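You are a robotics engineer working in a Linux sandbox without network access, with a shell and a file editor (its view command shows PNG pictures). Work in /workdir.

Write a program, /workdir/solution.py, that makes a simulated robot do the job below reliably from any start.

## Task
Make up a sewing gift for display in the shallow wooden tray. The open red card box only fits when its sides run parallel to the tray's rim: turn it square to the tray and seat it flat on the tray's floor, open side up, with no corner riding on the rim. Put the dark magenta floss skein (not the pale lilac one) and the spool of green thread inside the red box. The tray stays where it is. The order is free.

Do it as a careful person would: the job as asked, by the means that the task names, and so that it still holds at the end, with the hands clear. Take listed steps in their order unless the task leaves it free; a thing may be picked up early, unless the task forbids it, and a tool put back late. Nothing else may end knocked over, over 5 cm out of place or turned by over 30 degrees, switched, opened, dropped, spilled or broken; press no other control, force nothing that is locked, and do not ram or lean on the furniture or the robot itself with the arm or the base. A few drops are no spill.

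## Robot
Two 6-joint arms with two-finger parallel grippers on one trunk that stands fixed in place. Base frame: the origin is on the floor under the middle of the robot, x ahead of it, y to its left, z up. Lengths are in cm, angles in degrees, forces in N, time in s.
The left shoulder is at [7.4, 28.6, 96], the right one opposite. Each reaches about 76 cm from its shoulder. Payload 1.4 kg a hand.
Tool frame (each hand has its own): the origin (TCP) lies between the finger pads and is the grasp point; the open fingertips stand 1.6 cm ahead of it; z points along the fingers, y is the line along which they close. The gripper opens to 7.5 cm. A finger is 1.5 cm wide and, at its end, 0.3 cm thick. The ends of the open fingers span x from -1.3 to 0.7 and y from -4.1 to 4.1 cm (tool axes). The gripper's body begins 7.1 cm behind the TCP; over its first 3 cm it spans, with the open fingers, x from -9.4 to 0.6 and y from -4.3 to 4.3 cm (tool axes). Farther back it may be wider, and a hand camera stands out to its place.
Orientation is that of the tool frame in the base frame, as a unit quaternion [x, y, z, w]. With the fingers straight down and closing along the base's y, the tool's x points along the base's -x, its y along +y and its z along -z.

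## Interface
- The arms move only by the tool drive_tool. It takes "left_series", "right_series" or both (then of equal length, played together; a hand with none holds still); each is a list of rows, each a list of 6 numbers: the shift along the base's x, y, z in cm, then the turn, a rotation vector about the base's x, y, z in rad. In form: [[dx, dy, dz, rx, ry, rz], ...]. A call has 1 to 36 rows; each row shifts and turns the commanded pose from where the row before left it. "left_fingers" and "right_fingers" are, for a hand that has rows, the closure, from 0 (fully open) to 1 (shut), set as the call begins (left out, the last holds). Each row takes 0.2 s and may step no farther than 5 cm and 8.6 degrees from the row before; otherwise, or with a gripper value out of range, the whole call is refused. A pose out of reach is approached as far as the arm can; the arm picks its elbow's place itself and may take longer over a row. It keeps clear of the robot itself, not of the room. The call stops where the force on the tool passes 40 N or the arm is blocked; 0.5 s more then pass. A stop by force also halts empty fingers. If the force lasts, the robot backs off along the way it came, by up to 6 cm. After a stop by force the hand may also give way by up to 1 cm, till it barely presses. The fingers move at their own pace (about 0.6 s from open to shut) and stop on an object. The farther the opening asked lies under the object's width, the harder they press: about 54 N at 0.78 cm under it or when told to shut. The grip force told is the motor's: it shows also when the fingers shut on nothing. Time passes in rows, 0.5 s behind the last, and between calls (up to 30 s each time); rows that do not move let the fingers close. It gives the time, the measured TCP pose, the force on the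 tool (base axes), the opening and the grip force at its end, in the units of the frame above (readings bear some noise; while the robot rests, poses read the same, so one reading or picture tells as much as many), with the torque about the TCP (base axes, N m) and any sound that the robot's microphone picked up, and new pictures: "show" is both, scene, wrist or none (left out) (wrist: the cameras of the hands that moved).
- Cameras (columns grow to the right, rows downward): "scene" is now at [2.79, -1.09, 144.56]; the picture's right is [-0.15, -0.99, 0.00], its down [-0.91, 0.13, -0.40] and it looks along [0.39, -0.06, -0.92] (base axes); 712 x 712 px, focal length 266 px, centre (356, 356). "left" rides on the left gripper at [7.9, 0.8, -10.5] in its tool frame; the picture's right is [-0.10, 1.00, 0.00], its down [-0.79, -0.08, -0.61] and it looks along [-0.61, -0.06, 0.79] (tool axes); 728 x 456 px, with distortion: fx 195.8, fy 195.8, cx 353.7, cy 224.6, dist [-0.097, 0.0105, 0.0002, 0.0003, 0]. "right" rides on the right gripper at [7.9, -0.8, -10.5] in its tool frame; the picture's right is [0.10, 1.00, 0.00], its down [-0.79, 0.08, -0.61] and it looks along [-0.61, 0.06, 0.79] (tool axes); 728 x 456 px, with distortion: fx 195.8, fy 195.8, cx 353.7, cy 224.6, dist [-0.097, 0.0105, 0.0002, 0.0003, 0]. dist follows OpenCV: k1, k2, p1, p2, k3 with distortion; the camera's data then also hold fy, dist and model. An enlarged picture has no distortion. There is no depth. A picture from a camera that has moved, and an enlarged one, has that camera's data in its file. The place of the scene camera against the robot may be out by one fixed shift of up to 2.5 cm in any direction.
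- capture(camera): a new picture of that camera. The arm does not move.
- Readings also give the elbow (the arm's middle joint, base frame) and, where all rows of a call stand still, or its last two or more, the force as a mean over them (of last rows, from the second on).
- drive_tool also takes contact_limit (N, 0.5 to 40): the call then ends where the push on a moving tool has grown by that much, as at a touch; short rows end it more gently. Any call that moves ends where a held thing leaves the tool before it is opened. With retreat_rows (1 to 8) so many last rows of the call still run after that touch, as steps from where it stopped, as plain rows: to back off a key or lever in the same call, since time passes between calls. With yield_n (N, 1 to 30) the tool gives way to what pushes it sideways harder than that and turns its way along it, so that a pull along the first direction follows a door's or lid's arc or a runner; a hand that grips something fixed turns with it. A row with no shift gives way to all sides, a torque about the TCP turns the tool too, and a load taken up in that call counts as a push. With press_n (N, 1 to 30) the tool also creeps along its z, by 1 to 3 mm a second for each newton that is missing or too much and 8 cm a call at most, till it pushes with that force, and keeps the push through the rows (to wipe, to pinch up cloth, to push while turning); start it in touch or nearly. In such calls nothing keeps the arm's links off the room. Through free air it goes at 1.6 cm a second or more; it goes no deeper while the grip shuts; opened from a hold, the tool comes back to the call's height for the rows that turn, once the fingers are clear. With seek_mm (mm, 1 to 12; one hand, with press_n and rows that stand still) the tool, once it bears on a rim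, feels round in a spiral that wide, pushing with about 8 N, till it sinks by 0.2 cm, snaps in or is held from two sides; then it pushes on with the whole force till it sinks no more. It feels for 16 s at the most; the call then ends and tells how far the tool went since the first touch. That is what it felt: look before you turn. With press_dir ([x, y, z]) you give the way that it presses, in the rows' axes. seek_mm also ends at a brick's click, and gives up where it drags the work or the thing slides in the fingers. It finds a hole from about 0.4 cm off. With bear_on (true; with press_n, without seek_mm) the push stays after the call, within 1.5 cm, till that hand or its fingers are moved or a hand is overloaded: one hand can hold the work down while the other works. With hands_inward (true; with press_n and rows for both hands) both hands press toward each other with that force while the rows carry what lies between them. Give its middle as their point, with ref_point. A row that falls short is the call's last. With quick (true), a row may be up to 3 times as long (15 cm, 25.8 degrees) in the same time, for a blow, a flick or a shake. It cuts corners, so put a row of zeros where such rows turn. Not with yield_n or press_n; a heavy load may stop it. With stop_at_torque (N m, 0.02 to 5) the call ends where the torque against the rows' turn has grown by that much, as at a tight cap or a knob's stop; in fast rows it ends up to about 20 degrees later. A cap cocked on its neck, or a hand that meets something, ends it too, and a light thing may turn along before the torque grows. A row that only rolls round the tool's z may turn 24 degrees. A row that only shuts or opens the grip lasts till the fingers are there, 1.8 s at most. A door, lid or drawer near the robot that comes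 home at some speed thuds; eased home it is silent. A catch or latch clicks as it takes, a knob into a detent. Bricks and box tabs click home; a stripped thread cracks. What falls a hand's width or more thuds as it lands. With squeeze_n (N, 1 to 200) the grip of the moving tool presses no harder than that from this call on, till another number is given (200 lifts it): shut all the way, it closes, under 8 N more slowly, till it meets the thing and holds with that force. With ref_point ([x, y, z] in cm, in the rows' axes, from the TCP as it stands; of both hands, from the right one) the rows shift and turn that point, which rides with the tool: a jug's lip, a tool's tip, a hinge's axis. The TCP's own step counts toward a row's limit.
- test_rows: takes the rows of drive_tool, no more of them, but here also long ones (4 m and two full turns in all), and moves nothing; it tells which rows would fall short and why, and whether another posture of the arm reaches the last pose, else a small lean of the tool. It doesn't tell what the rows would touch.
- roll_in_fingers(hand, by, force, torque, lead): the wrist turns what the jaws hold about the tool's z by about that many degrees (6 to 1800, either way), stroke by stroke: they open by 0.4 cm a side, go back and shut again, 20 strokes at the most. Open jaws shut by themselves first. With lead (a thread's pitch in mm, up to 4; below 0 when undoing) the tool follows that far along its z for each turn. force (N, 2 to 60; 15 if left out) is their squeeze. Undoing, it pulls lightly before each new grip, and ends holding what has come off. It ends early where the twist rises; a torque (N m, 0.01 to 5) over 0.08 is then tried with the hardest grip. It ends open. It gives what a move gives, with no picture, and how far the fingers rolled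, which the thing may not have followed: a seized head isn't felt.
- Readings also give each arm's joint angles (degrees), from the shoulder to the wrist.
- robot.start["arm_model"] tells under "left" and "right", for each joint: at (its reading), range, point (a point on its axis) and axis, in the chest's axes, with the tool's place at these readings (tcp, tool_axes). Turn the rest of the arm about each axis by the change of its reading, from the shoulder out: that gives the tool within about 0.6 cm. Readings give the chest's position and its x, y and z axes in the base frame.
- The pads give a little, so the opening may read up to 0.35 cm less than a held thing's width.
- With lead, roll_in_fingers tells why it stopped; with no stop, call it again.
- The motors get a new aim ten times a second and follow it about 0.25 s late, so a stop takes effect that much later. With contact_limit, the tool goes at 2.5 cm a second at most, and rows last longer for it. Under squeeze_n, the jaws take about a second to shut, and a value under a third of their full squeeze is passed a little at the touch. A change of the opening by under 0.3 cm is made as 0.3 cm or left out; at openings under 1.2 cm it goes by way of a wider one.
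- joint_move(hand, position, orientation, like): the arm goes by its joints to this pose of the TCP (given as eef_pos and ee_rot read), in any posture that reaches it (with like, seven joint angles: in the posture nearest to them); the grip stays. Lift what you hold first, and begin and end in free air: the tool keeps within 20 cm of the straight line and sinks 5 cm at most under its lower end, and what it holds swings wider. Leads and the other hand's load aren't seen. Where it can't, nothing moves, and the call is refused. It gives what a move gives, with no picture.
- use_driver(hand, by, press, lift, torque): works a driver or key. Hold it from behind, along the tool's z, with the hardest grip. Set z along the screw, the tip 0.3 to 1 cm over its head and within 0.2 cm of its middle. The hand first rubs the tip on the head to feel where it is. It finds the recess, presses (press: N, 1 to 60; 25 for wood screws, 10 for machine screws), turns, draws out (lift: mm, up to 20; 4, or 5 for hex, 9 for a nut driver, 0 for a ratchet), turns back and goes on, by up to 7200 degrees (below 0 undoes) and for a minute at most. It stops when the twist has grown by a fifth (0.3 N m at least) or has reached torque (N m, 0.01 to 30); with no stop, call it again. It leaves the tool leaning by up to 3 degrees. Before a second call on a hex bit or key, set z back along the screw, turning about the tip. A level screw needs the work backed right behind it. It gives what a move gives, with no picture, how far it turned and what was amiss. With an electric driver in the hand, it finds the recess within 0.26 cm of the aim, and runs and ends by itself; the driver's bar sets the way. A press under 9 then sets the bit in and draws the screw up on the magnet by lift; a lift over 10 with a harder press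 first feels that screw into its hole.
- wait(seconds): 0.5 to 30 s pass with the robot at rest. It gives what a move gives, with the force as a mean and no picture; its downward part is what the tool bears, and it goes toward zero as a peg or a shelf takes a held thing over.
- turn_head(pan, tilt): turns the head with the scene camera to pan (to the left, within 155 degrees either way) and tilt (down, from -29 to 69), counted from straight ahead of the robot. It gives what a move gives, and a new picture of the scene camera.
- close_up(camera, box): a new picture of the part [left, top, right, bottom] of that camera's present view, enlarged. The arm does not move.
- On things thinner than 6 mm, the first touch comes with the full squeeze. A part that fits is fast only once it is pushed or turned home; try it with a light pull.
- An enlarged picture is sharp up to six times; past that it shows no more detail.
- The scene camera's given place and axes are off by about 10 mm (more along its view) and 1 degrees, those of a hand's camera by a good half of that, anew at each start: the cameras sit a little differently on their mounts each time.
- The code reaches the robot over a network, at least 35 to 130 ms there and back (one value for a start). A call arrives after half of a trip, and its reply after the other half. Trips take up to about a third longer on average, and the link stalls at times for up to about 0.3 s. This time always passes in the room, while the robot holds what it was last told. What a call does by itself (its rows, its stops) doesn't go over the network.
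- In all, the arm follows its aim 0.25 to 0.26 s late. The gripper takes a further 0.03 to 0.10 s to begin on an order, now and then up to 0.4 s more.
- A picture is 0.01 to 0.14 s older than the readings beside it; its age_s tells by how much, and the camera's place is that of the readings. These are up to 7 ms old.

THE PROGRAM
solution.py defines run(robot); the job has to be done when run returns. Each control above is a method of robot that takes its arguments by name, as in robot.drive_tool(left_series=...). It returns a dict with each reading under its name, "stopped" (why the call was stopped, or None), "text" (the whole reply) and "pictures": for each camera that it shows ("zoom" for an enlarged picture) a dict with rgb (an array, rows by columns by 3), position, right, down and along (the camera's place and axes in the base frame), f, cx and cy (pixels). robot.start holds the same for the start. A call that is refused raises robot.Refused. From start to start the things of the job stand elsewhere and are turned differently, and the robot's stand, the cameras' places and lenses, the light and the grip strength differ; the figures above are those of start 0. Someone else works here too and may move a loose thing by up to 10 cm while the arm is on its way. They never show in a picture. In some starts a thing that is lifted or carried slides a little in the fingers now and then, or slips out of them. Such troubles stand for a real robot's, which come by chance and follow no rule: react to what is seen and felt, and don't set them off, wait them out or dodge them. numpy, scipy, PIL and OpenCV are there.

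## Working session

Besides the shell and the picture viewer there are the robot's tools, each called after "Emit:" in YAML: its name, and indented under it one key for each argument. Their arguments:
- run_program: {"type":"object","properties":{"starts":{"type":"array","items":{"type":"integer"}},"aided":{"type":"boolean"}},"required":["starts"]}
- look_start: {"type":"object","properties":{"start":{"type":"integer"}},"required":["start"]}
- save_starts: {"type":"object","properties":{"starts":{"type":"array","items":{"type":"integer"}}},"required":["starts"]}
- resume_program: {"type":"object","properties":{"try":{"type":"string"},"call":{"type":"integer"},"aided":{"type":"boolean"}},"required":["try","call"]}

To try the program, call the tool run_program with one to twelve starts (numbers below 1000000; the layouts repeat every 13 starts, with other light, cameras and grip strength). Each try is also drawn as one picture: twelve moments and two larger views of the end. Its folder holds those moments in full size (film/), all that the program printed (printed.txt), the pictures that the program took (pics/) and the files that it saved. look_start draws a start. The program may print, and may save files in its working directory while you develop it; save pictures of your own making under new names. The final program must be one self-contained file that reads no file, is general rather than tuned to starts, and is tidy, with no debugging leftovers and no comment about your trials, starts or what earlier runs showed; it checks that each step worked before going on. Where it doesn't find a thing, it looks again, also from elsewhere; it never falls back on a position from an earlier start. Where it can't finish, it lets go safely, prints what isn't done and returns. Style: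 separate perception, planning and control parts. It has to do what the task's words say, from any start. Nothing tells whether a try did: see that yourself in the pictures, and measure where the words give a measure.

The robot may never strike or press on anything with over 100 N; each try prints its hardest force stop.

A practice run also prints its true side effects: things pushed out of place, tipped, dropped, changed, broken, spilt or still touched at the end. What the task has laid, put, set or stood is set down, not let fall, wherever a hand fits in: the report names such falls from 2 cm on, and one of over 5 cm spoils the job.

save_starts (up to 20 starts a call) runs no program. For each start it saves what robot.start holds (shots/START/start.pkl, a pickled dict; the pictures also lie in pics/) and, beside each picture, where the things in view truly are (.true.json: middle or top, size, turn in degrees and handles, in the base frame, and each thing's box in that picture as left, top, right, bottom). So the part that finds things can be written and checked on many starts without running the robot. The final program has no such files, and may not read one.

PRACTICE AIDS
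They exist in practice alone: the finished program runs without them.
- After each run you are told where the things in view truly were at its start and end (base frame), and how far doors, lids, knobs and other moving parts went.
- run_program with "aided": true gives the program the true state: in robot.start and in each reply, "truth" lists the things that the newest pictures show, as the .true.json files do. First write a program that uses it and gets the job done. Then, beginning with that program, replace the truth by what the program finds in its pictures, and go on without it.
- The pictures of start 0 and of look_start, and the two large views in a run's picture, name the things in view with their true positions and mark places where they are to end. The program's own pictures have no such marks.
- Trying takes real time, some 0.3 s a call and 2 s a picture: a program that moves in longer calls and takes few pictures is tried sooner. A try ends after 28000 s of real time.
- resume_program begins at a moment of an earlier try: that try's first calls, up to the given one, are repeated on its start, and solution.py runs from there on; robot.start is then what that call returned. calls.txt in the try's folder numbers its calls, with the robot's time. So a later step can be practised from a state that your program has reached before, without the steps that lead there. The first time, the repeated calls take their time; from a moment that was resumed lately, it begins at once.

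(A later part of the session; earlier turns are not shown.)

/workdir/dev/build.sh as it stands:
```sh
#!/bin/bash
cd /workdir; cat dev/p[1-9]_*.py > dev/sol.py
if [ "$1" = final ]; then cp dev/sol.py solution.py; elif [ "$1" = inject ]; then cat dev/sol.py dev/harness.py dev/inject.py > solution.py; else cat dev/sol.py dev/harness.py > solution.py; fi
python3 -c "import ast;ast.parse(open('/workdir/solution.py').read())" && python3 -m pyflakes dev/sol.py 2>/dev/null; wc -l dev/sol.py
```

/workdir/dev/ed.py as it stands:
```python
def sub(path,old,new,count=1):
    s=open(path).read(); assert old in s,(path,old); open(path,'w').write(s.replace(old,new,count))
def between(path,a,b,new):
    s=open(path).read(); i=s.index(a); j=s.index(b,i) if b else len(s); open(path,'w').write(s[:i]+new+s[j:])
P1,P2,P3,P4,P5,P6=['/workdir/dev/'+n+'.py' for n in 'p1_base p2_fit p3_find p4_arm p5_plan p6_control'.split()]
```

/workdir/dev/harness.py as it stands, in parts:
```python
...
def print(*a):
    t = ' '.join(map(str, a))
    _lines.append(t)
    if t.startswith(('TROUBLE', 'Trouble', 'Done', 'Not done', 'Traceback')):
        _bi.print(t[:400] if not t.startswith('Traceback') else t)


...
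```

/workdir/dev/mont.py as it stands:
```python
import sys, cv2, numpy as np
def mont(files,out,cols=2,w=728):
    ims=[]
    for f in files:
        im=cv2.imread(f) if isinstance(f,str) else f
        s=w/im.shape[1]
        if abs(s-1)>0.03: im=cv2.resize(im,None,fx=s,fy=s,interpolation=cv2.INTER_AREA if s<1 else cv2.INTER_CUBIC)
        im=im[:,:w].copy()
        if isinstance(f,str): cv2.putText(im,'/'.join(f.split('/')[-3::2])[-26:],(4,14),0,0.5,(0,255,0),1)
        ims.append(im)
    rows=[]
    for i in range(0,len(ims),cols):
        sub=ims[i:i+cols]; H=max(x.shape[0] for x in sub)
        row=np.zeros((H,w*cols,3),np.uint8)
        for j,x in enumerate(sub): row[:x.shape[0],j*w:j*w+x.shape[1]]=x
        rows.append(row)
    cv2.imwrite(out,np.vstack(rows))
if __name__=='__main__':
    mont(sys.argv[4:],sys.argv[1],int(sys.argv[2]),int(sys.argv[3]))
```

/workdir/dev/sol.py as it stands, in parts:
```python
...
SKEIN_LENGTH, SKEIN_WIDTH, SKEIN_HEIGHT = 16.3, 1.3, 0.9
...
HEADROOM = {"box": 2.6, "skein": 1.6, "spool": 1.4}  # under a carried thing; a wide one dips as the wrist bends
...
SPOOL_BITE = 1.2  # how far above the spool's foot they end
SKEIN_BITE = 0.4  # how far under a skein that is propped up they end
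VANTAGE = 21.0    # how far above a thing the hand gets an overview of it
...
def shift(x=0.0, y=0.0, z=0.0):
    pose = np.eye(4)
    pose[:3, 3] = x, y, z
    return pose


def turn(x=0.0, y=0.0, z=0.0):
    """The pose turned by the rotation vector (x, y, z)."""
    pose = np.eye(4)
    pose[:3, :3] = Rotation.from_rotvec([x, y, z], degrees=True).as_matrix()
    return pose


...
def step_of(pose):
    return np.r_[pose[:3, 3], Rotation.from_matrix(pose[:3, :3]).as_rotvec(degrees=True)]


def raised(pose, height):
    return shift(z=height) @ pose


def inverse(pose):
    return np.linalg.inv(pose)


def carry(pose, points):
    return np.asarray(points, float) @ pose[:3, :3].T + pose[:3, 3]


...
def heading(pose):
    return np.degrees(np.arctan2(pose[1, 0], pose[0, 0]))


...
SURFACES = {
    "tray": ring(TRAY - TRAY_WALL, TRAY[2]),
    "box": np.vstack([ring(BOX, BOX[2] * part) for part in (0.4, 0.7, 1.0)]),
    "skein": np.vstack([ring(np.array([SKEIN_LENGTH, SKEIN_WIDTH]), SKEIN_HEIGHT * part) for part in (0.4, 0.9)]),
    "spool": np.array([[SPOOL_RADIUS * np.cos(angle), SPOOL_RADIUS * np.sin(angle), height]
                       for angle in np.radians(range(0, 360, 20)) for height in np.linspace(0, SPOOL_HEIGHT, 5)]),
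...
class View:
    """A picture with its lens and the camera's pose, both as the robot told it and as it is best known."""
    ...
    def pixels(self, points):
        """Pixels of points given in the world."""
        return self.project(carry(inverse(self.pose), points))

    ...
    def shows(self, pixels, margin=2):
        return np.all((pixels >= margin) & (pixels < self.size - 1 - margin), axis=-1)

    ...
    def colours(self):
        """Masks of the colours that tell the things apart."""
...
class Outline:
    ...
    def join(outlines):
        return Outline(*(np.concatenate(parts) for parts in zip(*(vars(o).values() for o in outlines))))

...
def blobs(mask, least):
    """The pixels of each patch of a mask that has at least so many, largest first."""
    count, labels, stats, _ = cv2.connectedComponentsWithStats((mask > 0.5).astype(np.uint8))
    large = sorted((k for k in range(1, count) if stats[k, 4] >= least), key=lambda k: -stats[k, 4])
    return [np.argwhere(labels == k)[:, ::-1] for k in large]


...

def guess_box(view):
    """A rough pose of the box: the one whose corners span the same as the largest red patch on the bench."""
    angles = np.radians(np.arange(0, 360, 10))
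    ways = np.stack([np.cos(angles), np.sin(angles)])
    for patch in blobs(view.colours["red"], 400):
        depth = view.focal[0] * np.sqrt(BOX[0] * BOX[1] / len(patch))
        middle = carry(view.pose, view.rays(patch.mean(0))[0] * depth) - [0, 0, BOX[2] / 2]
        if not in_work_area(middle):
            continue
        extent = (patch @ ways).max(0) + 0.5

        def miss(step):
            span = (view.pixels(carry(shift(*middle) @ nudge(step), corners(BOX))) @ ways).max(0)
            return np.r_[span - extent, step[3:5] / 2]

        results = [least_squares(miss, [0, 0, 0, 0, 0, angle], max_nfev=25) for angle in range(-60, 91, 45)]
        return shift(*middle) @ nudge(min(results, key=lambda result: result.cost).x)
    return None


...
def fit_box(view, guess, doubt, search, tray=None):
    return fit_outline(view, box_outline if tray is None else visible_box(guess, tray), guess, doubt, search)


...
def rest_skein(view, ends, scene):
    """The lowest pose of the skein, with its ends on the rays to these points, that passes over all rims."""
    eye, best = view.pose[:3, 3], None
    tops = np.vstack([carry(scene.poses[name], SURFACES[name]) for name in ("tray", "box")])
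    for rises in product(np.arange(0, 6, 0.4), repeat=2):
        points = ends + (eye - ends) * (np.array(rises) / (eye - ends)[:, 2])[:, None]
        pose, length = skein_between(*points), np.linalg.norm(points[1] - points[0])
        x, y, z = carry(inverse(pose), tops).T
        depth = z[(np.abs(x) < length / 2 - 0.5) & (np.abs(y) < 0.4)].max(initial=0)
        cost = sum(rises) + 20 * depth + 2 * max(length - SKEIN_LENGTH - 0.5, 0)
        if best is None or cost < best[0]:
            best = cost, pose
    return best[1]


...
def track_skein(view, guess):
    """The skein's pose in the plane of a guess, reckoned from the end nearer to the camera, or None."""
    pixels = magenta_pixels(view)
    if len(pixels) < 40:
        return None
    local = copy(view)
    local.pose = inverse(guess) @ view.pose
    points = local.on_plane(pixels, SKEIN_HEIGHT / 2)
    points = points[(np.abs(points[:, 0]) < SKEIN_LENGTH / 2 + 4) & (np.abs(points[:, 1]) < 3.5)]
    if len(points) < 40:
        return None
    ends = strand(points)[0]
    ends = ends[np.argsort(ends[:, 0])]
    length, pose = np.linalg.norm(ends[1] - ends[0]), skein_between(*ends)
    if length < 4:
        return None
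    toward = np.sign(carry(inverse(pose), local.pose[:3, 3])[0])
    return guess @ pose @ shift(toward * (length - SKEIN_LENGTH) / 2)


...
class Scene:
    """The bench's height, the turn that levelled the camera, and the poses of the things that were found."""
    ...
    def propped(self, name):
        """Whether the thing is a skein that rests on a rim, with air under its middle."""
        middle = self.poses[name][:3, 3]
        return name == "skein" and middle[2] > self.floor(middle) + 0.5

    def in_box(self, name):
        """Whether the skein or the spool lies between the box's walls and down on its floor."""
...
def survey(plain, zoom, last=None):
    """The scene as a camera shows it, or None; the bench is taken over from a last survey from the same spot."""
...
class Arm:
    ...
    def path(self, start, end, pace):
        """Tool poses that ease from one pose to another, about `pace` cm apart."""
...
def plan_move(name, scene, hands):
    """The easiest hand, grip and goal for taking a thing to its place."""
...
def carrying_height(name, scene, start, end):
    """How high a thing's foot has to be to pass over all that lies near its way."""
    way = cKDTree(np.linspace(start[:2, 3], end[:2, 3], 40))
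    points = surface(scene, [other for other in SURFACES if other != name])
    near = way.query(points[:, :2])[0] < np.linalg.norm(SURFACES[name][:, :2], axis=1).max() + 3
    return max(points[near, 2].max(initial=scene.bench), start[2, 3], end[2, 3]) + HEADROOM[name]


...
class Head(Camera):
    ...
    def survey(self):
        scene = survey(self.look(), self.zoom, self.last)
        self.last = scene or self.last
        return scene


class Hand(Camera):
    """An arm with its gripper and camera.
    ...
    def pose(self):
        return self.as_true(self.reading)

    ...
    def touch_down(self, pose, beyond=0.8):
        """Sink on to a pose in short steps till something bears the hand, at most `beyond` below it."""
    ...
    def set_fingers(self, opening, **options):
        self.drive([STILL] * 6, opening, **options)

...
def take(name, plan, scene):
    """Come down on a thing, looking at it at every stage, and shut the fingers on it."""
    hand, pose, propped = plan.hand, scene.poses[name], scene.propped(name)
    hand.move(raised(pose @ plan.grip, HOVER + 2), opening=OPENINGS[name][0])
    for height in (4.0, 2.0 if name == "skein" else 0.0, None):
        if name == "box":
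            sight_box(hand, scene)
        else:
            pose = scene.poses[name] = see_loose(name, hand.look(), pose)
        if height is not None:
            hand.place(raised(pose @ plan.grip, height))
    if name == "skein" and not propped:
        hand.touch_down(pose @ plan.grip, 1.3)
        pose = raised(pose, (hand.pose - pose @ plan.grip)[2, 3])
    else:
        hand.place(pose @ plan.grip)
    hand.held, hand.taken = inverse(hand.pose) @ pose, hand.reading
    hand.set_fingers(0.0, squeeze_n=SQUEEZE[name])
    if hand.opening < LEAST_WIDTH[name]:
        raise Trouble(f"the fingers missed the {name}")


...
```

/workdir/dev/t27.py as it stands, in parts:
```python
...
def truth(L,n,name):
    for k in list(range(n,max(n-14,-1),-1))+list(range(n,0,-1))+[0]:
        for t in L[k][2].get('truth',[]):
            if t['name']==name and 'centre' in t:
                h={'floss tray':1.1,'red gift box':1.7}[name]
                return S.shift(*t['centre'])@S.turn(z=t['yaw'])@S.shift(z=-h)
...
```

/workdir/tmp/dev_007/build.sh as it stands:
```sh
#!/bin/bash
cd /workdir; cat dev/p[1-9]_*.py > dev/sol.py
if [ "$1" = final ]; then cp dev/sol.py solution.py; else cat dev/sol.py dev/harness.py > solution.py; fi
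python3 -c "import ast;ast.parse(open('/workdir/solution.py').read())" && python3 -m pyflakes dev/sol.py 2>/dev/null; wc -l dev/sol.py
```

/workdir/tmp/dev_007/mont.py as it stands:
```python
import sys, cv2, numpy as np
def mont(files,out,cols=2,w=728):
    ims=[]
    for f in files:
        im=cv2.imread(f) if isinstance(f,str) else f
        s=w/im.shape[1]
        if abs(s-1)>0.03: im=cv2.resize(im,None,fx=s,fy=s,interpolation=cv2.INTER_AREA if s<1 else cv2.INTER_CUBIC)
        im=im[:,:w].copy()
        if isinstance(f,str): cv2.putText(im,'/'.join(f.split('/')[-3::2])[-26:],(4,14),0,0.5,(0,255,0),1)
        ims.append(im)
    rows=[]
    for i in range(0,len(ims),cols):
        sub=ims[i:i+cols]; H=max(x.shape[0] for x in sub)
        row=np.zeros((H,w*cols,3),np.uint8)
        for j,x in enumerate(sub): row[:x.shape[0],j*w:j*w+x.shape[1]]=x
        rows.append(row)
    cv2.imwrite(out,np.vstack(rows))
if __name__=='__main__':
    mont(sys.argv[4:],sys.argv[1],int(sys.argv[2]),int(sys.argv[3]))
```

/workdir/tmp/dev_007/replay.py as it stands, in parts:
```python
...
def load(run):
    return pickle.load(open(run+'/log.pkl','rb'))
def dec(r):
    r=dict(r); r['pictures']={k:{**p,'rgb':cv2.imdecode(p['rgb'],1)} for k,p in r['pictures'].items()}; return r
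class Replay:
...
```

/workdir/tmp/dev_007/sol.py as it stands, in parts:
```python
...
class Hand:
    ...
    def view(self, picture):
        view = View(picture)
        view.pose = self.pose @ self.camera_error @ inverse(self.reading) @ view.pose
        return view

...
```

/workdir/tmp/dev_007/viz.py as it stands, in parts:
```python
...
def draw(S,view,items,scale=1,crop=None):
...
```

```bash
cd /workdir; cat > dev/t29.py <<'E'
import sys,pickle,numpy as np
sys.path.insert(0,'/workdir/dev')
from replay import *
import sol as S
from t27 import truth
ims=[]
L=load('runs/015_start86')
for n in (101,108,115,122):
    plain=S.View(dec(L[n-1][2])['pictures']['left']); z=S.View(dec(L[n][2])['pictures']['zoom'])
    box,tray=truth(L,n,'red gift box'),truth(L,n,'floss tray')
    g=S.guess_box(plain); print('guess',S.step_of(S.inverse(box)@g))
    f=S.fit_box(z,g,[5,5,5,8,8,10],30); print(f.matched,f.share,S.step_of(S.inverse(box)@f.pose))
    ims.append(draw(S,z,[(S.box_outline,g,(255,200,0)),(S.box_outline,f.pose,(0,255,0))],2,60))
    if n==101:
        ims.append((plain.colours['red'][:,:,None]*255*np.ones(3)).astype(np.uint8)[:200,200:520])
mont(ims,'tmp/a.png',3,480)
E
python3 dev/t29.py
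```

```text
guess [  0.49  -1.46   1.7  -35.66   7.35  73.17]
43 0.40186915887850466 [  0.75  -0.88   0.99 -20.52   5.2   76.27]
guess [  0.59  -1.43   1.63 -35.6    7.3   73.13]
45 0.42857142857142855 [  0.65  -1.13   1.1  -19.33   4.63  77.05]
guess [  0.62  -1.36   1.54 -35.55   7.07  73.28]
30 0.2830188679245283 [  1.    -0.9    0.75 -28.17   3.38  74.74]
guess [  0.55  -1.32   1.45 -32.83   6.15  72.36]
39 0.3611111111111111 [  0.68  -0.67   0.89 -18.91   4.93  75.69]
```

View /workdir/tmp/a.png

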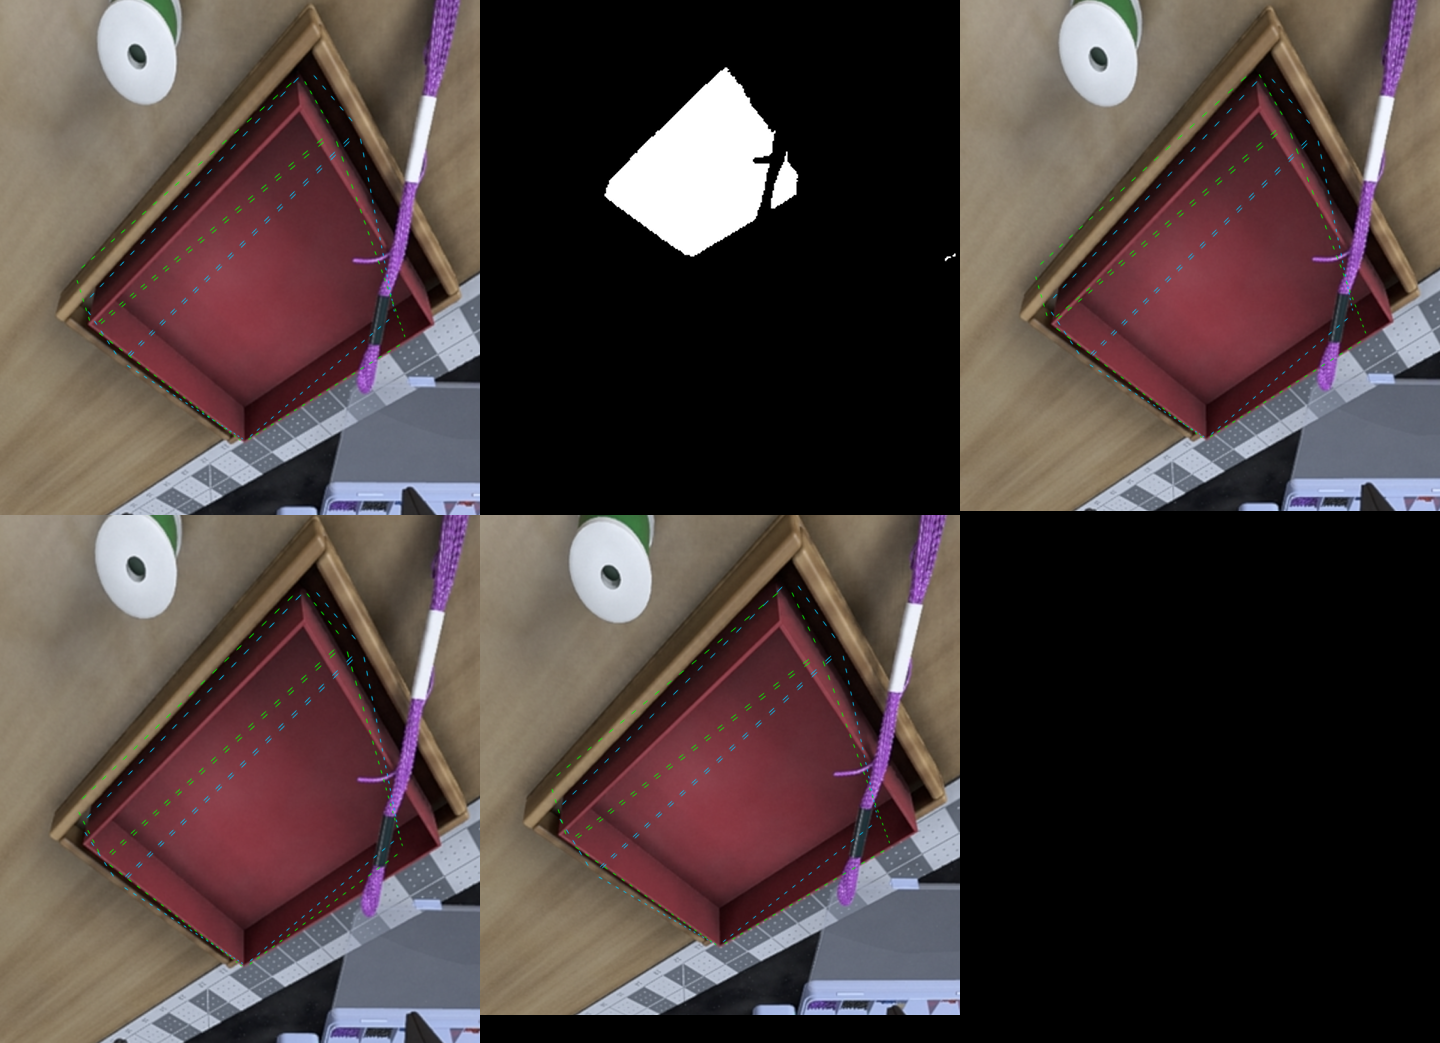

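```bash
cd /workdir; cat > dev/t30.py <<'E'
import os; os.environ['OMP_NUM_THREADS']='1'
import sys,pickle,numpy as np
sys.path.insert(0,'/workdir/dev')
from replay import *
import sol as S
L=load('runs/015_start81'); R=Replay(L,0)
hands=[S.Hand(R,s) for s in ('left','right')]
tray=S.shift(58.5,-1,76)@S.turn(z=90)
for y in (28,40):
  for x in (62,66,68,70,72,74,76):
    out=[]
    for h in range(0,180,22):
        sc=S.Scene(76,np.eye(4),{'tray':tray,'box':S.raised(tray,.3),'skein':S.shift(x,y,76)@S.turn(z=h)})
        try:
            p=S.plan_move('skein',sc,hands); g=p.grip
            out.append('x%+d r%+3.0f c%4.1f'%(round(S.carry(g,S.FINGER_END)[0]),np.degrees(np.arcsin(g[2,1])),p.cost))
        except S.Trouble: out.append('      -       ')
    print(x,y,' | '.join(out))
E
python3 dev/t30.py
python3 - <<'E'
import glob,pickle,re,numpy as np
# how things were moved by the other person
for d in sorted(glob.glob('/workdir/runs/01[0-5]_*')):
    L=pickle.load(open(d+'/log.pkl','rb')); last={}
    for n,(name,a,r) in enumerate(L):
        for t in r.get('truth',[]):
            if 'centre' in t and t['name'] in ('magenta floss skein','thread spool','red gift box','floss tray'):
                c=np.array(t['centre']); k=t['name']
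                if k in last and 2.5<np.linalg.norm(c-last[k][0])<11 and abs(c[2]-last[k][0][2])<.15 and c[2]<78.2 and np.allclose(last[k][0],last[k][1],atol=.3): print(d[-11:],n,k,last[k][0],c)
                last[k]=(c,last.get(k,(c,c))[1])
E
```

```text
62 28 x-1 r+10 c 2.1 | x+0 r-10 c 1.9 | x+0 r-10 c 1.9 | x-1 r-10 c 2.3 | x+0 r+20 c 3.1 | x+0 r+10 c 2.3 | x+0 r+10 c 2.2 | x+0 r+10 c 2.3 | x+0 r+10 c 2.4
66 28 x-2 r +0 c 2.3 | x-1 r-10 c 2.8 | x+0 r-20 c 3.2 | x+0 r-20 c 3.3 | x+0 r+30 c 6.3 | x+0 r+20 c 3.8 | x+0 r+10 c 3.6 | x+0 r+10 c 3.4 | x+0 r +0 c 3.1
68 28 x-2 r +0 c 3.7 | x-1 r-20 c 4.3 | x-1 r-20 c 4.0 | x-1 r-20 c 5.9 | x+0 r+30 c 6.3 | x+0 r+30 c 6.5 | x+0 r+20 c 4.1 | x+0 r+10 c 4.6 | x+4 r +0 c 4.9
70 28 x-3 r +0 c 5.7 | x-3 r-10 c 6.4 | x-1 r-30 c 6.7 | x+0 r-30 c 6.5 | x+0 r-30 c 9.1 | x+0 r+30 c 7.2 | x+0 r+30 c 7.4 | x+4 r+10 c 7.7 | x+4 r +0 c 6.7
72 28 x-4 r +0 c10.0 | x-3 r-20 c 9.5 | x-1 r-30 c 8.3 | x-1 r-30 c 9.4 |       -        | x+0 r+30 c10.2 | x+0 r+30 c 9.6 | x+4 r+10 c 9.8 | x+4 r +0 c10.0
74 28 x-5 r +0 c19.0 | x-4 r-20 c13.3 | x-1 r-30 c14.3 | x-1 r-30 c20.1 |       -        | x+4 r+30 c19.9 | x+4 r+30 c14.0 | x+4 r+20 c13.6 | x+5 r +0 c19.0
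76 28       -        | x-4 r-30 c19.9 | x-4 r-30 c18.4 |       -        |       -        |       -        | x+4 r+30 c19.9 | x+4 r+30 c21.4 |       -       
62 40 x-1 r+10 c 2.1 | x-1 r-10 c 2.2 | x+0 r-10 c 1.9 | x-1 r-10 c 2.1 | x+0 r-20 c 3.1 | x+0 r+20 c 3.3 | x+0 r+10 c 2.2 | x+0 r+10 c 2.3 | x+0 r+10 c 2.4
66 40 x-2 r+10 c 2.8 | x-1 r +0 c 3.5 | x-1 r-20 c 3.7 | x-1 r-20 c 3.5 | x+0 r-30 c 6.3 | x+0 r+30 c 6.5 | x+0 r+20 c 3.8 | x+0 r+10 c 3.6 | x+0 r+10 c 3.6
68 40 x-2 r +0 c 4.4 | x-2 r +0 c 4.9 | x-1 r-20 c 4.4 | x-1 r-20 c 5.2 | x+0 r-30 c 6.3 | x+0 r+30 c 6.5 | x+0 r+20 c 6.3 | x+0 r+20 c 5.9 | x+4 r+10 c 5.8
70 40 x-3 r+10 c 7.0 | x-3 r-10 c 7.2 | x-1 r-30 c 7.7 | x-1 r-30 c 7.0 | x-1 r-30 c 9.0 | x+0 r+30 c 9.5 | x+0 r+30 c 7.4 | x+4 r+20 c 8.6 | x+4 r +0 c 7.8
72 40 x-4 r+10 c12.0 | x-4 r-10 c11.5 | x-3 r-20 c10.9 | x-1 r-30 c 9.8 |       -        |       -        | x+0 r+30 c11.3 | x+4 r+20 c11.3 | x+4 r+10 c11.6
74 40 x-5 r+20 c22.4 | x-5 r-20 c18.7 | x-3 r-30 c15.5 | x-3 r-30 c18.0 |       -        |       -        | x+4 r+30 c17.0 | x+4 r+30 c16.2 | x+5 r+20 c20.6
76 40       -        |       -        | x-4 r-30 c20.2 | x-5 r-30 c30.8 |       -        |       -        | x+5 r+30 c31.1 | x+4 r+30 c21.8 |       -       
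010_start28 79 magenta floss skein [44.7 36.  76.7] [44.2 29.7 76.7]
010_start30 37 red gift box [ 47.6 -22.4  77.7] [ 55.4 -16.4  77.7]
010_start31 35 red gift box [ 47.  -30.6  77.7] [ 46.6 -37.8  77.7]
010_start35 35 red gift box [ 53.5 -33.2  77.7] [ 53.2 -43.   77.7]
010_start38 35 red gift box [ 52.4 -26.6  77.7] [ 50.9 -21.2  77.7]
010_start39 110 thread spool [ 42.7 -16.   78.1] [37.6 -8.9 78.1]
011_start40 35 red gift box [ 44.7 -31.4  77.7] [ 45.1 -40.6  77.7]
012_start53 77 magenta floss skein [45.4 36.4 76.7] [49.3 31.8 76.7]
012_start57 79 magenta floss skein [54.  36.7 76.7] [45.6 36.2 76.7]
012_start62 35 red gift box [ 49.3 -22.2  77.7] [ 48.5 -16.3  77.7]
013_start66 125 floss tray [44.4 11.2 77.1] [49.  12.7 77.1]
013_start71 35 red gift box [ 50.6 -24.5  77.7] [ 48.4 -19.6  77.7]
014_start73 35 red gift box [ 45.9 -26.8  77.7] [ 45.  -33.8  77.7]
014_start74 35 red gift box [ 53.5 -33.2  77.7] [ 48.3 -40.9  77.7]
014_start80 35 red gift box [ 42.1 -22.3  77.7] [ 44.8 -30.8  77.7]
015_start79 35 red gift box [ 44.7 -31.4  77.7] [ 42.9 -36.5  77.7]
015_start81 79 magenta floss skein [57.9 26.4 76.7] [67.6 26.7 76.7]
015_start87 35 red gift box [ 53.5 -33.2  77.7] [ 54.4 -38.8  77.7]
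015_start88 139 thread spool [ 36.9 -17.5  78.1] [ 43.7 -13.   78.1]
```

```bash
cd /workdir; PYTHONPATH=dev python3 - <<'E'
from ed import *
sub(P3,'''def guess_box(view):
    """A rough pose of the box: the one whose corners span the same as the largest red patch on the bench."""
    angles = np.radians(np.arange(0, 360, 10))
    ways = np.stack([np.cos(angles), np.sin(angles)])
    for patch in blobs(view.colours["red"], 400):
''','''def red_patches(view, least):
    """The pixels of the large red patches, largest first; a skein that lies across one does not part it."""
    red = view.colours["red"]
    joined = blobs(cv2.dilate(red + view.colours["magenta"], np.ones((3, 3))), least)
    patches = [patch[red[patch[:, 1], patch[:, 0]] > 0] for patch in joined]
    return sorted((patch for patch in patches if len(patch) >= least), key=len, reverse=True)


def guess_box(view):
    """A rough pose of the box: the one whose corners span the same as the largest red patch on the bench."""
    angles = np.radians(np.arange(0, 360, 10))
    ways = np.stack([np.cos(angles), np.sin(angles)])
    for patch in red_patches(view, 400):
''')
sub(P3,'np.arange(0, 6, 0.4), repeat=2','np.arange(0, 9, 0.4), repeat=2')
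sub(P3,'''    """The skein's pose in the plane of a guess, reckoned from the end nearer to the camera, or None."""
''','''    """The skein's pose in the plane of a guess, or None.

    Its place along its length is told by the end nearer to the camera, if that end is in the picture.
    """
''')
sub(P3,'''    return guess @ pose @ shift(toward * (length - SKEIN_LENGTH) / 2)
''','''    in_sight = view.shows(view.pixels(carry(guess, [0.55 * toward * SKEIN_LENGTH, 0, 0])))
    return guess @ pose @ shift(toward * (length - SKEIN_LENGTH) / 2 if in_sight else inverse(pose)[0, 3])
''')
sub(P1,'SKEIN_BITE = 0.4  # how far under a skein that is propped up they end','SKEIN_BITE = 1.0  # how far under a skein that is propped up they end\nSKEIN_SNUG = 1.3  # the opening at which they feel for the bench a second time')
sub(P5,'''    """How high a thing's foot has to be to pass over all that lies near its way."""
''','''    """How high a thing's origin has to be for it and the fingers to pass over all that lies near its way."""
''')
sub(P5,'''    return max(points[near, 2].max(initial=scene.bench), start[2, 3], end[2, 3]) + HEADROOM[name]
''','''    droop = max(start[2, 3] - carry(start, SURFACES[name])[:, 2].min(), SKEIN_BITE * scene.propped(name))
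    return max(points[near, 2].max(initial=scene.bench) + droop, start[2, 3], end[2, 3]) + HEADROOM[name]
''')
sub(P6,'''        hand.touch_down(pose @ plan.grip, 1.3)
''','''        hand.touch_down(pose @ plan.grip, 1.3)
        if abs(hand.pose[2, 1]) > 0.08:  # in a rolled hand, the lower finger rises off the bench as it closes
            hand.set_fingers(SKEIN_SNUG)
            hand.touch_down(hand.pose, 1.0)
''')
E
dev/build.sh; python3 dev/t29.py; cat > dev/t31.py <<'E'
import sys,pickle,numpy as np
sys.path.insert(0,'/workdir/dev')
from replay import *
import sol as S
def scene_at(run,n0):
    L=load(run); 
    def surv(n,last):
        plain=S.View(dec(L[n][2])['pictures']['scene']); k=[n]
        def zoom(plain,point,reach):
            k[0]+=1; v=S.View(dec(L[k[0]][2])['pictures']['zoom']); v.pose=plain.pose@S.inverse(plain.told)@v.told; return v
        return S.survey(plain,zoom,last)
    caps=[n for n,l in enumerate(L) if l[0]=='capture' and l[1]['camera']=='scene']
    first=surv(caps[0],None)
    for n in caps:
        if n>=n0:
            s=surv(n,first); t=[t for t in L[n][2]['truth'] if t['name']=='magenta floss skein'][0]
            p=s.poses['skein']; b=[t for t in L[n][2]['truth'] if t['name']=='red gift box'][0]
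            off=np.array(b['centre'])-S.carry(s.poses['box'],[0,0,1.75])
            print(run,n,S.carry(p,[0,0,.45])+off,'slope %.0f head %.0f'%(np.degrees(np.arcsin(p[2,0])),S.heading(p)),t['centre'],t['foot_top_z'],t['tilt']); break
scene_at('runs/015_start86',93); scene_at('runs/015_start87',120)
E
python3 dev/t31.py
```

```text
1626 dev/sol.py
guess [  0.56  -0.25  -0.07  -3.65   7.49 176.9 ]
126 0.7682926829268293 [  0.75  -0.15  -0.19  -1.3   -0.48 178.08]
guess [  0.64  -0.24  -0.12  -3.91   7.97 176.8 ]
127 0.7696969696969697 [  0.74  -0.19  -0.18  -1.21  -0.31 178.12]
guess [  0.72  -0.13  -0.26  -3.38   7.02 177.31]
128 0.7757575757575758 [  0.75  -0.18  -0.2   -1.26  -0.44 178.08]
guess [  0.75  -0.02  -0.16  -2.41   7.4  176.86]
125 0.7485029940119761 [  0.79  -0.11  -0.15  -0.93  -0.55 178.15]
runs/015_start86 96 [54.17  7.93 79.73] slope 22 head -46 [53.8, 7.7, 79.5] [73.7, 85.2] 132
runs/015_start87 123 [56.76 13.41 78.44] slope -1 head 3 [56.7, 13.4, 78.2] [70.8, 85.5] 126
```

```bash
cd /workdir; cat > dev/force.py <<'E'


# ---- practice: only the skein, with a rolled grip ----
_list_grips, _forced = list_grips, []


def list_grips(name, scene):
    grips, costs = _list_grips(name, scene)
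    if not _forced:
        _forced.append(np.random.default_rng(int(scene.bench * 1e4)).choice([20, 30]))
        _bi.print('roll', _forced)
    rolls = np.abs(np.degrees(np.arcsin(grips[:, 2, 1])))
    tilts = np.degrees(np.arcsin(np.abs(grips[:, 0, 2])))
    return grips, costs + 30 * (np.abs(rolls - _forced[0]) > 4) + 10 * (tilts < 29)


Scene.unfinished = lambda s: [] if s.in_box('skein') else ['skein']
GOES = 2
E
cat dev/sol.py dev/harness.py dev/force.py > solution.py
```

```text
(no output)
```

Emit:
run_program:
  starts: [78,79,81,82,83,84,85,87]
  aided: true

```text
start 78: the program ran to its end; ended at 98 s after 52 calls; force stops 0; side effects: skein magenta is still touched; picture: runs/016_start78/film.png
truly, at the start (base frame, cm): red gift box middle [45.9, -28.7, 77.7], turned -78.0 degrees; floss tray top [53.5, -1.0, 76.3], turned -90.0 degrees; magenta floss skein middle [48.7, 22.9, 76.7], turned 6.0 degrees; red gift box top [45.9, -28.7, 76.1], turned -78.0 degrees; thread spool middle [42.7, -16.0, 78.1], turned 58.0 degrees; floss tray middle [53.5, -1.0, 77.1], turned -90.0 degrees; order card middle [39.5, -82.5, 76.0], turned -93.0 degrees
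truly, at the end (base frame, cm): red gift box middle [45.9, -28.7, 77.7], turned -78.0 degrees; floss tray top [53.5, -1.0, 76.3], turned -90.0 degrees; magenta floss skein middle [49.1, 22.9, 83.3], turned 7.0 degrees; red gift box top [45.9, -28.7, 76.1], turned -78.0 degrees; thread spool middle [42.7, -16.0, 78.1], turned 58.0 degrees; floss tray middle [53.5, -1.0, 77.1], turned -90.0 degrees; seed bead organiser lid middle [73.2, 2.9, 77.7], turned to 180.0 degrees (shut 0.0, open 180.0); small hoop inner ring middle [70.0, 50.5, 76.5], turned -90.0 degrees; small hoop outer ring middle [70.7, 50.5, 76.5], turned -90.0 degrees; yellow floss skein middle [85.0, 27.0, 76.3], turned -90.0 degrees; coral floss skein middle [89.0, 27.0, 76.3], turned -90.0 degrees
truly, parts that move: seed bead organiser lid turns from 0 (shut) to 180 (open) degrees: 180 at the start, 180 to 180 on the way, 180 at the end; lint roller drum turns from 0 (shut) to 360 (open) degrees: -0 at the start, -0 to -0 on the way, -0 at the end; cut bead organiser lid turns from 0 (shut) to 180 (open) degrees: 180 at the start, 180 to 180 on the way, 180 at the end; spray bottle trigger turns from 0 (shut) to 20 (open) degrees: -0 at the start, -0 to -0 on the way, -0 at the end; light box power button slides from 0 (shut) to 2 (open) mm: -0 at the start, -0 to -0 on the way, -0 at the end
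l)
    ~~~~~^^^^^^^^^^^^^^^^^^^^^^^^^^^^^^
  File "solution.py", line 1486, in bring
    hand.move(raised(goal, height - goal[2, 3]) @ inverse(hand.held), 1.5)
    ~~~~~~~~~^^^^^^^^^^^^^^^^^^^^^^^^^^^^^^^^^^^^^^^^^^^^^^^^^^^^^^^^^^^^^
  File "solution.py", line 1316, in move
    return self.go(self.as_read(pose), pace, **options)
           ~~~~~~~^^^^^^^^^^^^^^^^^^^^^^^^^^^^^^^^^^^^^
  File "solution.py", line 1312, in go
    self.drive(rows, **options)
    ~~~~~~~~~~^^^^^^^^^^^^^^^^^
  File "solution.py", line 1292, in drive
    reply = self.robot.drive_tool(**{f"{self.name}_series": rows[first:first + 36]}, **options)
  File "solution.py", line 1662, in call
    print('      #%d t%.0f %s d%s r%s -> %s F%s w%.2f %s' % (s.n, r['clock'], h[0], t[:3], np.degrees(t[3:]).round(1), np.array(r[h + '_eef_pos']), np.array(r[h + '_contact_force']), r[h + '_gripper_width'], r['stopped'] or ''))
                                                                                    ~^^^^
IndexError: invalid index to scalar variable.

During handling of the above exception, another exception occurred:

Traceback (most recent call last):
  File "solution.py", line 1695, in run
    _run(log)
    ~~~~^^^^^
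  File "solution.py", line 1620, in run
    move_thing(name, scene, hands)
    ~~~~~~~~~~^^^^^^^^^^^^^^^^^^^^
  File "solution.py", line 1599, in move_thing
    withdraw(name, hand, scene)
    ~~~~~~~~^^^^^^^^^^^^^^^^^^^
  File "solution.py", line 1517, in withdraw
    put_back(name, hand, scene)
    ~~~~~~~~^^^^^^^^^^^^^^^^^^^
  File "solution.py", line 1508, in put_back
    hand.move(raised(origin, height - origin[2, 3]), 1.5)
    ~~~~~~~~~^^^^^^^^^^^^^^^^^^^^^^^^^^^^^^^^^^^^^^^^^^^^
  File "solution.py", line 1316, in move
    return self.go(self.as_read(pose), pace, **options)
           ~~~~~~~^^^^^^^^^^^^^^^^^^^^^^^^^^^^^^^^^^^^^
  File "solution.py", line 1312, in go
    self.drive(rows, **options)
    ~~~~~~~~~~^^^^^^^^^^^^^^^^^
  File "solution.py", line 1292, in drive
    reply = self.robot.drive_tool(**{f"{self.name}_series": rows[first:first + 36]}, **options)
  File "solution.py", line 1662, in call
    print('      #%d t%.0f %s d%s r%s -> %s F%s w%.2f %s' % (s.n, r['clock'], h[0], t[:3], np.degrees(t[3:]).round(1), np.array(r[h + '_eef_pos']), np.array(r[h + '_contact_force']), r[h + '_gripper_width'], r['stopped'] or ''))
                                                                                    ~^^^^
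IndexError: invalid index to scalar variable.

start 79: the program ran to its end; ended at 111 s after 61 calls; force stops 0; side effects: none; picture: runs/016_start79/film.png
truly, at the start (base frame, cm): red gift box middle [44.7, -31.4, 77.7], turned 37.0 degrees; floss tray top [44.7, 11.1, 76.3], turned -110.0 degrees; magenta floss skein middle [45.4, 36.4, 76.7], turned 28.0 degrees; red gift box top [44.7, -31.4, 76.1], turned 37.0 degrees; thread spool middle [47.8, -17.9, 78.1], turned 27.0 degrees; floss tray middle [44.7, 11.1, 77.1], turned -110.0 degrees
truly, at the end (base frame, cm): red gift box middle [44.5, -31.2, 77.7], turned 37.0 degrees; floss tray top [44.7, 11.1, 76.3], turned -110.0 degrees; magenta floss skein middle [45.3, -32.4, 76.8], turned 48.0 degrees; red gift box top [44.5, -31.2, 76.1], turned 37.0 degrees; thread spool middle [47.8, -17.9, 78.1], turned 27.0 degrees; floss tray middle [44.7, 11.1, 77.1], turned -110.0 degrees; order card middle [39.5, -77.5, 76.0], turned -93.0 degrees
truly, parts that move: seed bead organiser lid turns from 0 (shut) to 180 (open) degrees: 180 at the start, 180 to 180 on the way, 180 at the end; lint roller drum turns from 0 (shut) to 360 (open) degrees: -0 at the start, -0 to -0 on the way, -0 at the end; cut bead organiser lid turns from 0 (shut) to 180 (open) degrees: 180 at the start, 180 to 180 on the way, 180 at the end
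roll [np.int64(30)]
Done: the box is seated in the tray, with the skein and the spool in it.

start 81: the program ran to its end; ended at 55 s after 36 calls; force stops 0; side effects: none; picture: runs/016_start81/film.png
truly, at the start (base frame, cm): red gift box middle [48.7, -31.4, 77.7], turned 99.0 degrees; floss tray top [58.5, -1.0, 76.3], turned -90.0 degrees; magenta floss skein middle [57.9, 26.4, 76.7], turned -160.0 degrees; red gift box top [48.7, -31.4, 76.1], turned 99.0 degrees; thread spool middle [50.7, -16.5, 78.1], turned 141.0 degrees; floss tray middle [58.5, -1.0, 77.1], turned -90.0 degrees; order card middle [44.5, -82.5, 76.0], turned -93.0 degrees
truly, at the end (base frame, cm): red gift box middle [48.7, -31.4, 77.7], turned 99.0 degrees; floss tray top [58.5, -1.0, 76.3], turned -90.0 degrees; magenta floss skein middle [57.9, 26.4, 76.7], turned -160.0 degrees; red gift box top [48.7, -31.4, 76.1], turned 99.0 degrees; thread spool middle [50.7, -16.5, 78.1], turned 141.0 degrees
truly, parts that move: cut bead organiser lid turns from 0 (shut) to 180 (open) degrees: 180 at the start, 180 to 180 on the way, 180 at the end
roll [np.int64(30)]
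Trouble with the skein: no hand can take the skein to its place. Looking again.
Trouble with the skein: no hand can take the skein to its place. Looking again.
Not done: the magenta skein is not in the box.

start 82: the program ran to its end; ended at 117 s after 67 calls; force stops 0; side effects: skein magenta was dropped, not set down; magenta floss skein was let fall 5 cm into its place; picture: runs/016_start82/film.png
truly, at the start (base frame, cm): red gift box middle [47.6, -22.4, 77.7], turned 40.0 degrees; floss tray top [55.8, 3.6, 76.3], turned 1.0 degrees; magenta floss skein middle [47.7, 29.4, 76.7], turned -112.0 degrees; red gift box top [47.6, -22.4, 76.1], turned 40.0 degrees; thread spool middle [40.7, 6.0, 78.1], turned -21.0 degrees; floss tray middle [55.8, 3.6, 77.1], turned 1.0 degrees; order card middle [44.5, -72.5, 76.0], turned -93.0 degrees
truly, at the end (base frame, cm): red gift box middle [47.6, -22.4, 77.7], turned 40.0 degrees; floss tray top [55.8, 3.6, 76.3], turned 1.0 degrees; magenta floss skein middle [49.5, 16.9, 76.7], turned -120.0 degrees; red gift box top [47.6, -22.4, 76.1], turned 40.0 degrees; thread spool middle [40.7, 6.0, 78.1], turned -21.0 degrees; order card middle [44.5, -72.5, 76.0], turned -93.0 degrees
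truly, parts that move: seed bead organiser lid turns from 0 (shut) to 180 (open) degrees: 180 at the start, 180 to 180 on the way, 180 at the end; cut bead organiser lid turns from 0 (shut) to 180 (open) degrees: 180 at the start, 180 to 180 on the way, 180 at the end; spray bottle trigger turns from 0 (shut) to 20 (open) degrees: -0 at the start, -0 to -0 on the way, -0 at the end
roll [np.int64(20)]
Trouble with the skein: the skein does not show where it was. Looking again.
Trouble with the skein: the left hand was stopped: stopped in row 12 (left hand): the held thing left the tool; the commanded pose is now the measured one. Looking again.
Not done: the magenta skein is not in the box.

start 83: the program ran to its end; ended at 116 s after 65 calls; force stops 0; side effects: none; picture: runs/016_start83/film.png
truly, at the start (base frame, cm): red gift box middle [47.0, -30.6, 77.7], turned 23.0 degrees; floss tray top [52.8, 4.2, 76.3], turned -92.0 degrees; magenta floss skein middle [54.0, 36.7, 76.7], turned 58.0 degrees; red gift box top [47.0, -30.6, 76.1], turned 23.0 degrees; thread spool middle [36.3, -17.2, 78.1], turned 79.0 degrees; floss tray middle [52.8, 4.2, 77.1], turned -92.0 degrees
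truly, at the end (base frame, cm): red gift box middle [47.3, -30.4, 77.7], turned 22.0 degrees; floss tray top [52.8, 4.2, 76.3], turned -92.0 degrees; magenta floss skein middle [47.4, -31.0, 76.8], turned 31.0 degrees; red gift box top [47.3, -30.4, 76.1], turned 22.0 degrees; thread spool middle [36.3, -17.2, 78.1], turned 79.0 degrees; order card middle [39.5, -77.5, 76.0], turned -93.0 degrees
truly, parts that move: seed bead organiser lid turns from 0 (shut) to 180 (open) degrees: 180 at the start, 180 to 180 on the way, 180 at the end; lint roller drum turns from 0 (shut) to 360 (open) degrees: -0 at the start, -0 to -0 on the way, -0 at the end; cut bead organiser lid turns from 0 (shut) to 180 (open) degrees: 180 at the start, 180 to 180 on the way, 180 at the end
roll [np.int64(20)]
Done: the box is seated in the tray, with the skein and the spool in it.

start 84: the program ran to its end; ended at 109 s after 59 calls; force stops 0; side effects: none; picture: runs/016_start84/film.png
truly, at the start (base frame, cm): red gift box middle [50.6, -24.5, 77.7], turned -74.0 degrees; floss tray top [43.4, 10.5, 76.3], turned -35.0 degrees; magenta floss skein middle [55.5, 37.2, 76.7], turned -4.0 degrees; red gift box top [50.6, -24.5, 76.1], turned -74.0 degrees; thread spool middle [43.3, -5.5, 78.1], turned 4.0 degrees; floss tray middle [43.4, 10.5, 77.1], turned -35.0 degrees; order card middle [39.5, -77.5, 76.0], turned -93.0 degrees; brown gift box lid middle [52.5, -78.0, 79.0], turned -90.0 degrees
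truly, at the end (base frame, cm): red gift box middle [50.3, -24.2, 77.7], turned -74.0 degrees; floss tray top [43.4, 10.5, 76.3], turned -35.0 degrees; magenta floss skein middle [51.1, -25.3, 76.8], turned -72.0 degrees; red gift box top [50.3, -24.2, 76.1], turned -74.0 degrees; thread spool middle [43.3, -5.5, 78.1], turned 4.0 degrees; order card middle [39.5, -77.5, 76.0], turned -93.0 degrees; floss tray middle [43.4, 10.5, 77.1], turned -35.0 degrees
truly, parts that move: seed bead organiser lid turns from 0 (shut) to 180 (open) degrees: 180 at the start, 180 to 180 on the way, 180 at the end; lint roller drum turns from 0 (shut) to 360 (open) degrees: -0 at the start, -0 to -0 on the way, -0 at the end; cut bead organiser lid turns from 0 (shut) to 180 (open) degrees: 180 at the start, 180 to 180 on the way, 180 at the end; spray bottle trigger turns from 0 (shut) to 20 (open) degrees: -0 at the start, -0 to -0 on the way, -0 at the end; small hoop thumbscrew turns from 0 (shut) to 1440 (open) degrees: 0 at the start, 0 to 0 on the way, 0 at the end; light box power button slides from 0 (shut) to 2 (open) mm: -0 at the start, -0 to -0 on the way, -0 at the end
roll [np.int64(30)]
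Done: the box is seated in the tray, with the skein and the spool in it.

start 85: the program ran to its end; ended at 38 s after 30 calls; force stops 0; side effects: none; picture: runs/016_start85/film.png
truly, at the start (base frame, cm): red gift box middle [44.9, -33.3, 77.7], turned -31.0 degrees; floss tray top [53.5, -1.0, 76.3], turned -90.0 degrees; magenta floss skein middle [49.7, 28.7, 76.7], turned 170.0 degrees; red gift box top [44.9, -33.3, 76.1], turned -31.0 degrees; thread spool middle [37.4, -7.2, 78.1], turned -128.0 degrees; floss tray middle [53.5, -1.0, 77.1], turned -90.0 degrees
truly, at the end (base frame, cm): red gift box middle [44.9, -33.3, 77.7], turned -31.0 degrees; floss tray top [53.5, -1.0, 76.3], turned -90.0 degrees; magenta floss skein middle [49.7, 28.7, 76.7], turned 170.0 degrees; red gift box top [44.9, -33.3, 76.1], turned -31.0 degrees; thread spool middle [37.4, -7.2, 78.1], turned -128.0 degrees
truly, parts that move: seed bead organiser lid turns from 0 (shut) to 180 (open) degrees: 180 at the start, 180 to 180 on the way, 180 at the end; lint roller drum turns from 0 (shut) to 360 (open) degrees: -0 at the start, -0 to -0 on the way, -0 at the end; cut bead organiser lid turns from 0 (shut) to 180 (open) degrees: 180 at the start, 180 to 180 on the way, 180 at the end; spray bottle trigger turns from 0 (shut) to 20 (open) degrees: -0 at the start, -0 to -0 on the way, -0 at the end
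roll [np.int64(30)]
Trouble with the skein: no hand can take the skein to its place. Looking again.
Trouble with the skein: no hand can take the skein to its place. Looking again.
Not done: the magenta skein is not in the box.

start 87: the program ran to its end; ended at 40 s after 30 calls; force stops 0; side effects: none; picture: runs/016_start87/film.png
truly, at the start (base frame, cm): red gift box middle [53.5, -33.2, 77.7], turned -159.0 degrees; floss tray top [51.5, 3.3, 76.3], turned -150.0 degrees; magenta floss skein middle [65.7, 29.7, 76.7], turned 69.0 degrees; red gift box top [53.5, -33.2, 76.1], turned -159.0 degrees; thread spool middle [54.7, -14.0, 78.1], turned 36.0 degrees; floss tray middle [51.5, 3.3, 77.1], turned -150.0 degrees
truly, at the end (base frame, cm): red gift box middle [53.5, -33.2, 77.7], turned -159.0 degrees; floss tray top [51.5, 3.3, 76.3], turned -150.0 degrees; magenta floss skein middle [65.7, 29.7, 76.7], turned 69.0 degrees; red gift box top [53.5, -33.2, 76.1], turned -159.0 degrees; thread spool middle [54.7, -14.0, 78.1], turned 36.0 degrees
truly, parts that move: cut bead organiser lid turns from 0 (shut) to 180 (open) degrees: 180 at the start, 180 to 180 on the way, 180 at the end
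roll [np.int64(20)]
Trouble with the skein: no hand can take the skein to its place. Looking again.
Trouble with the skein: no hand can take the skein to its place. Looking again.
Not done: the magenta skein is not in the box.
```

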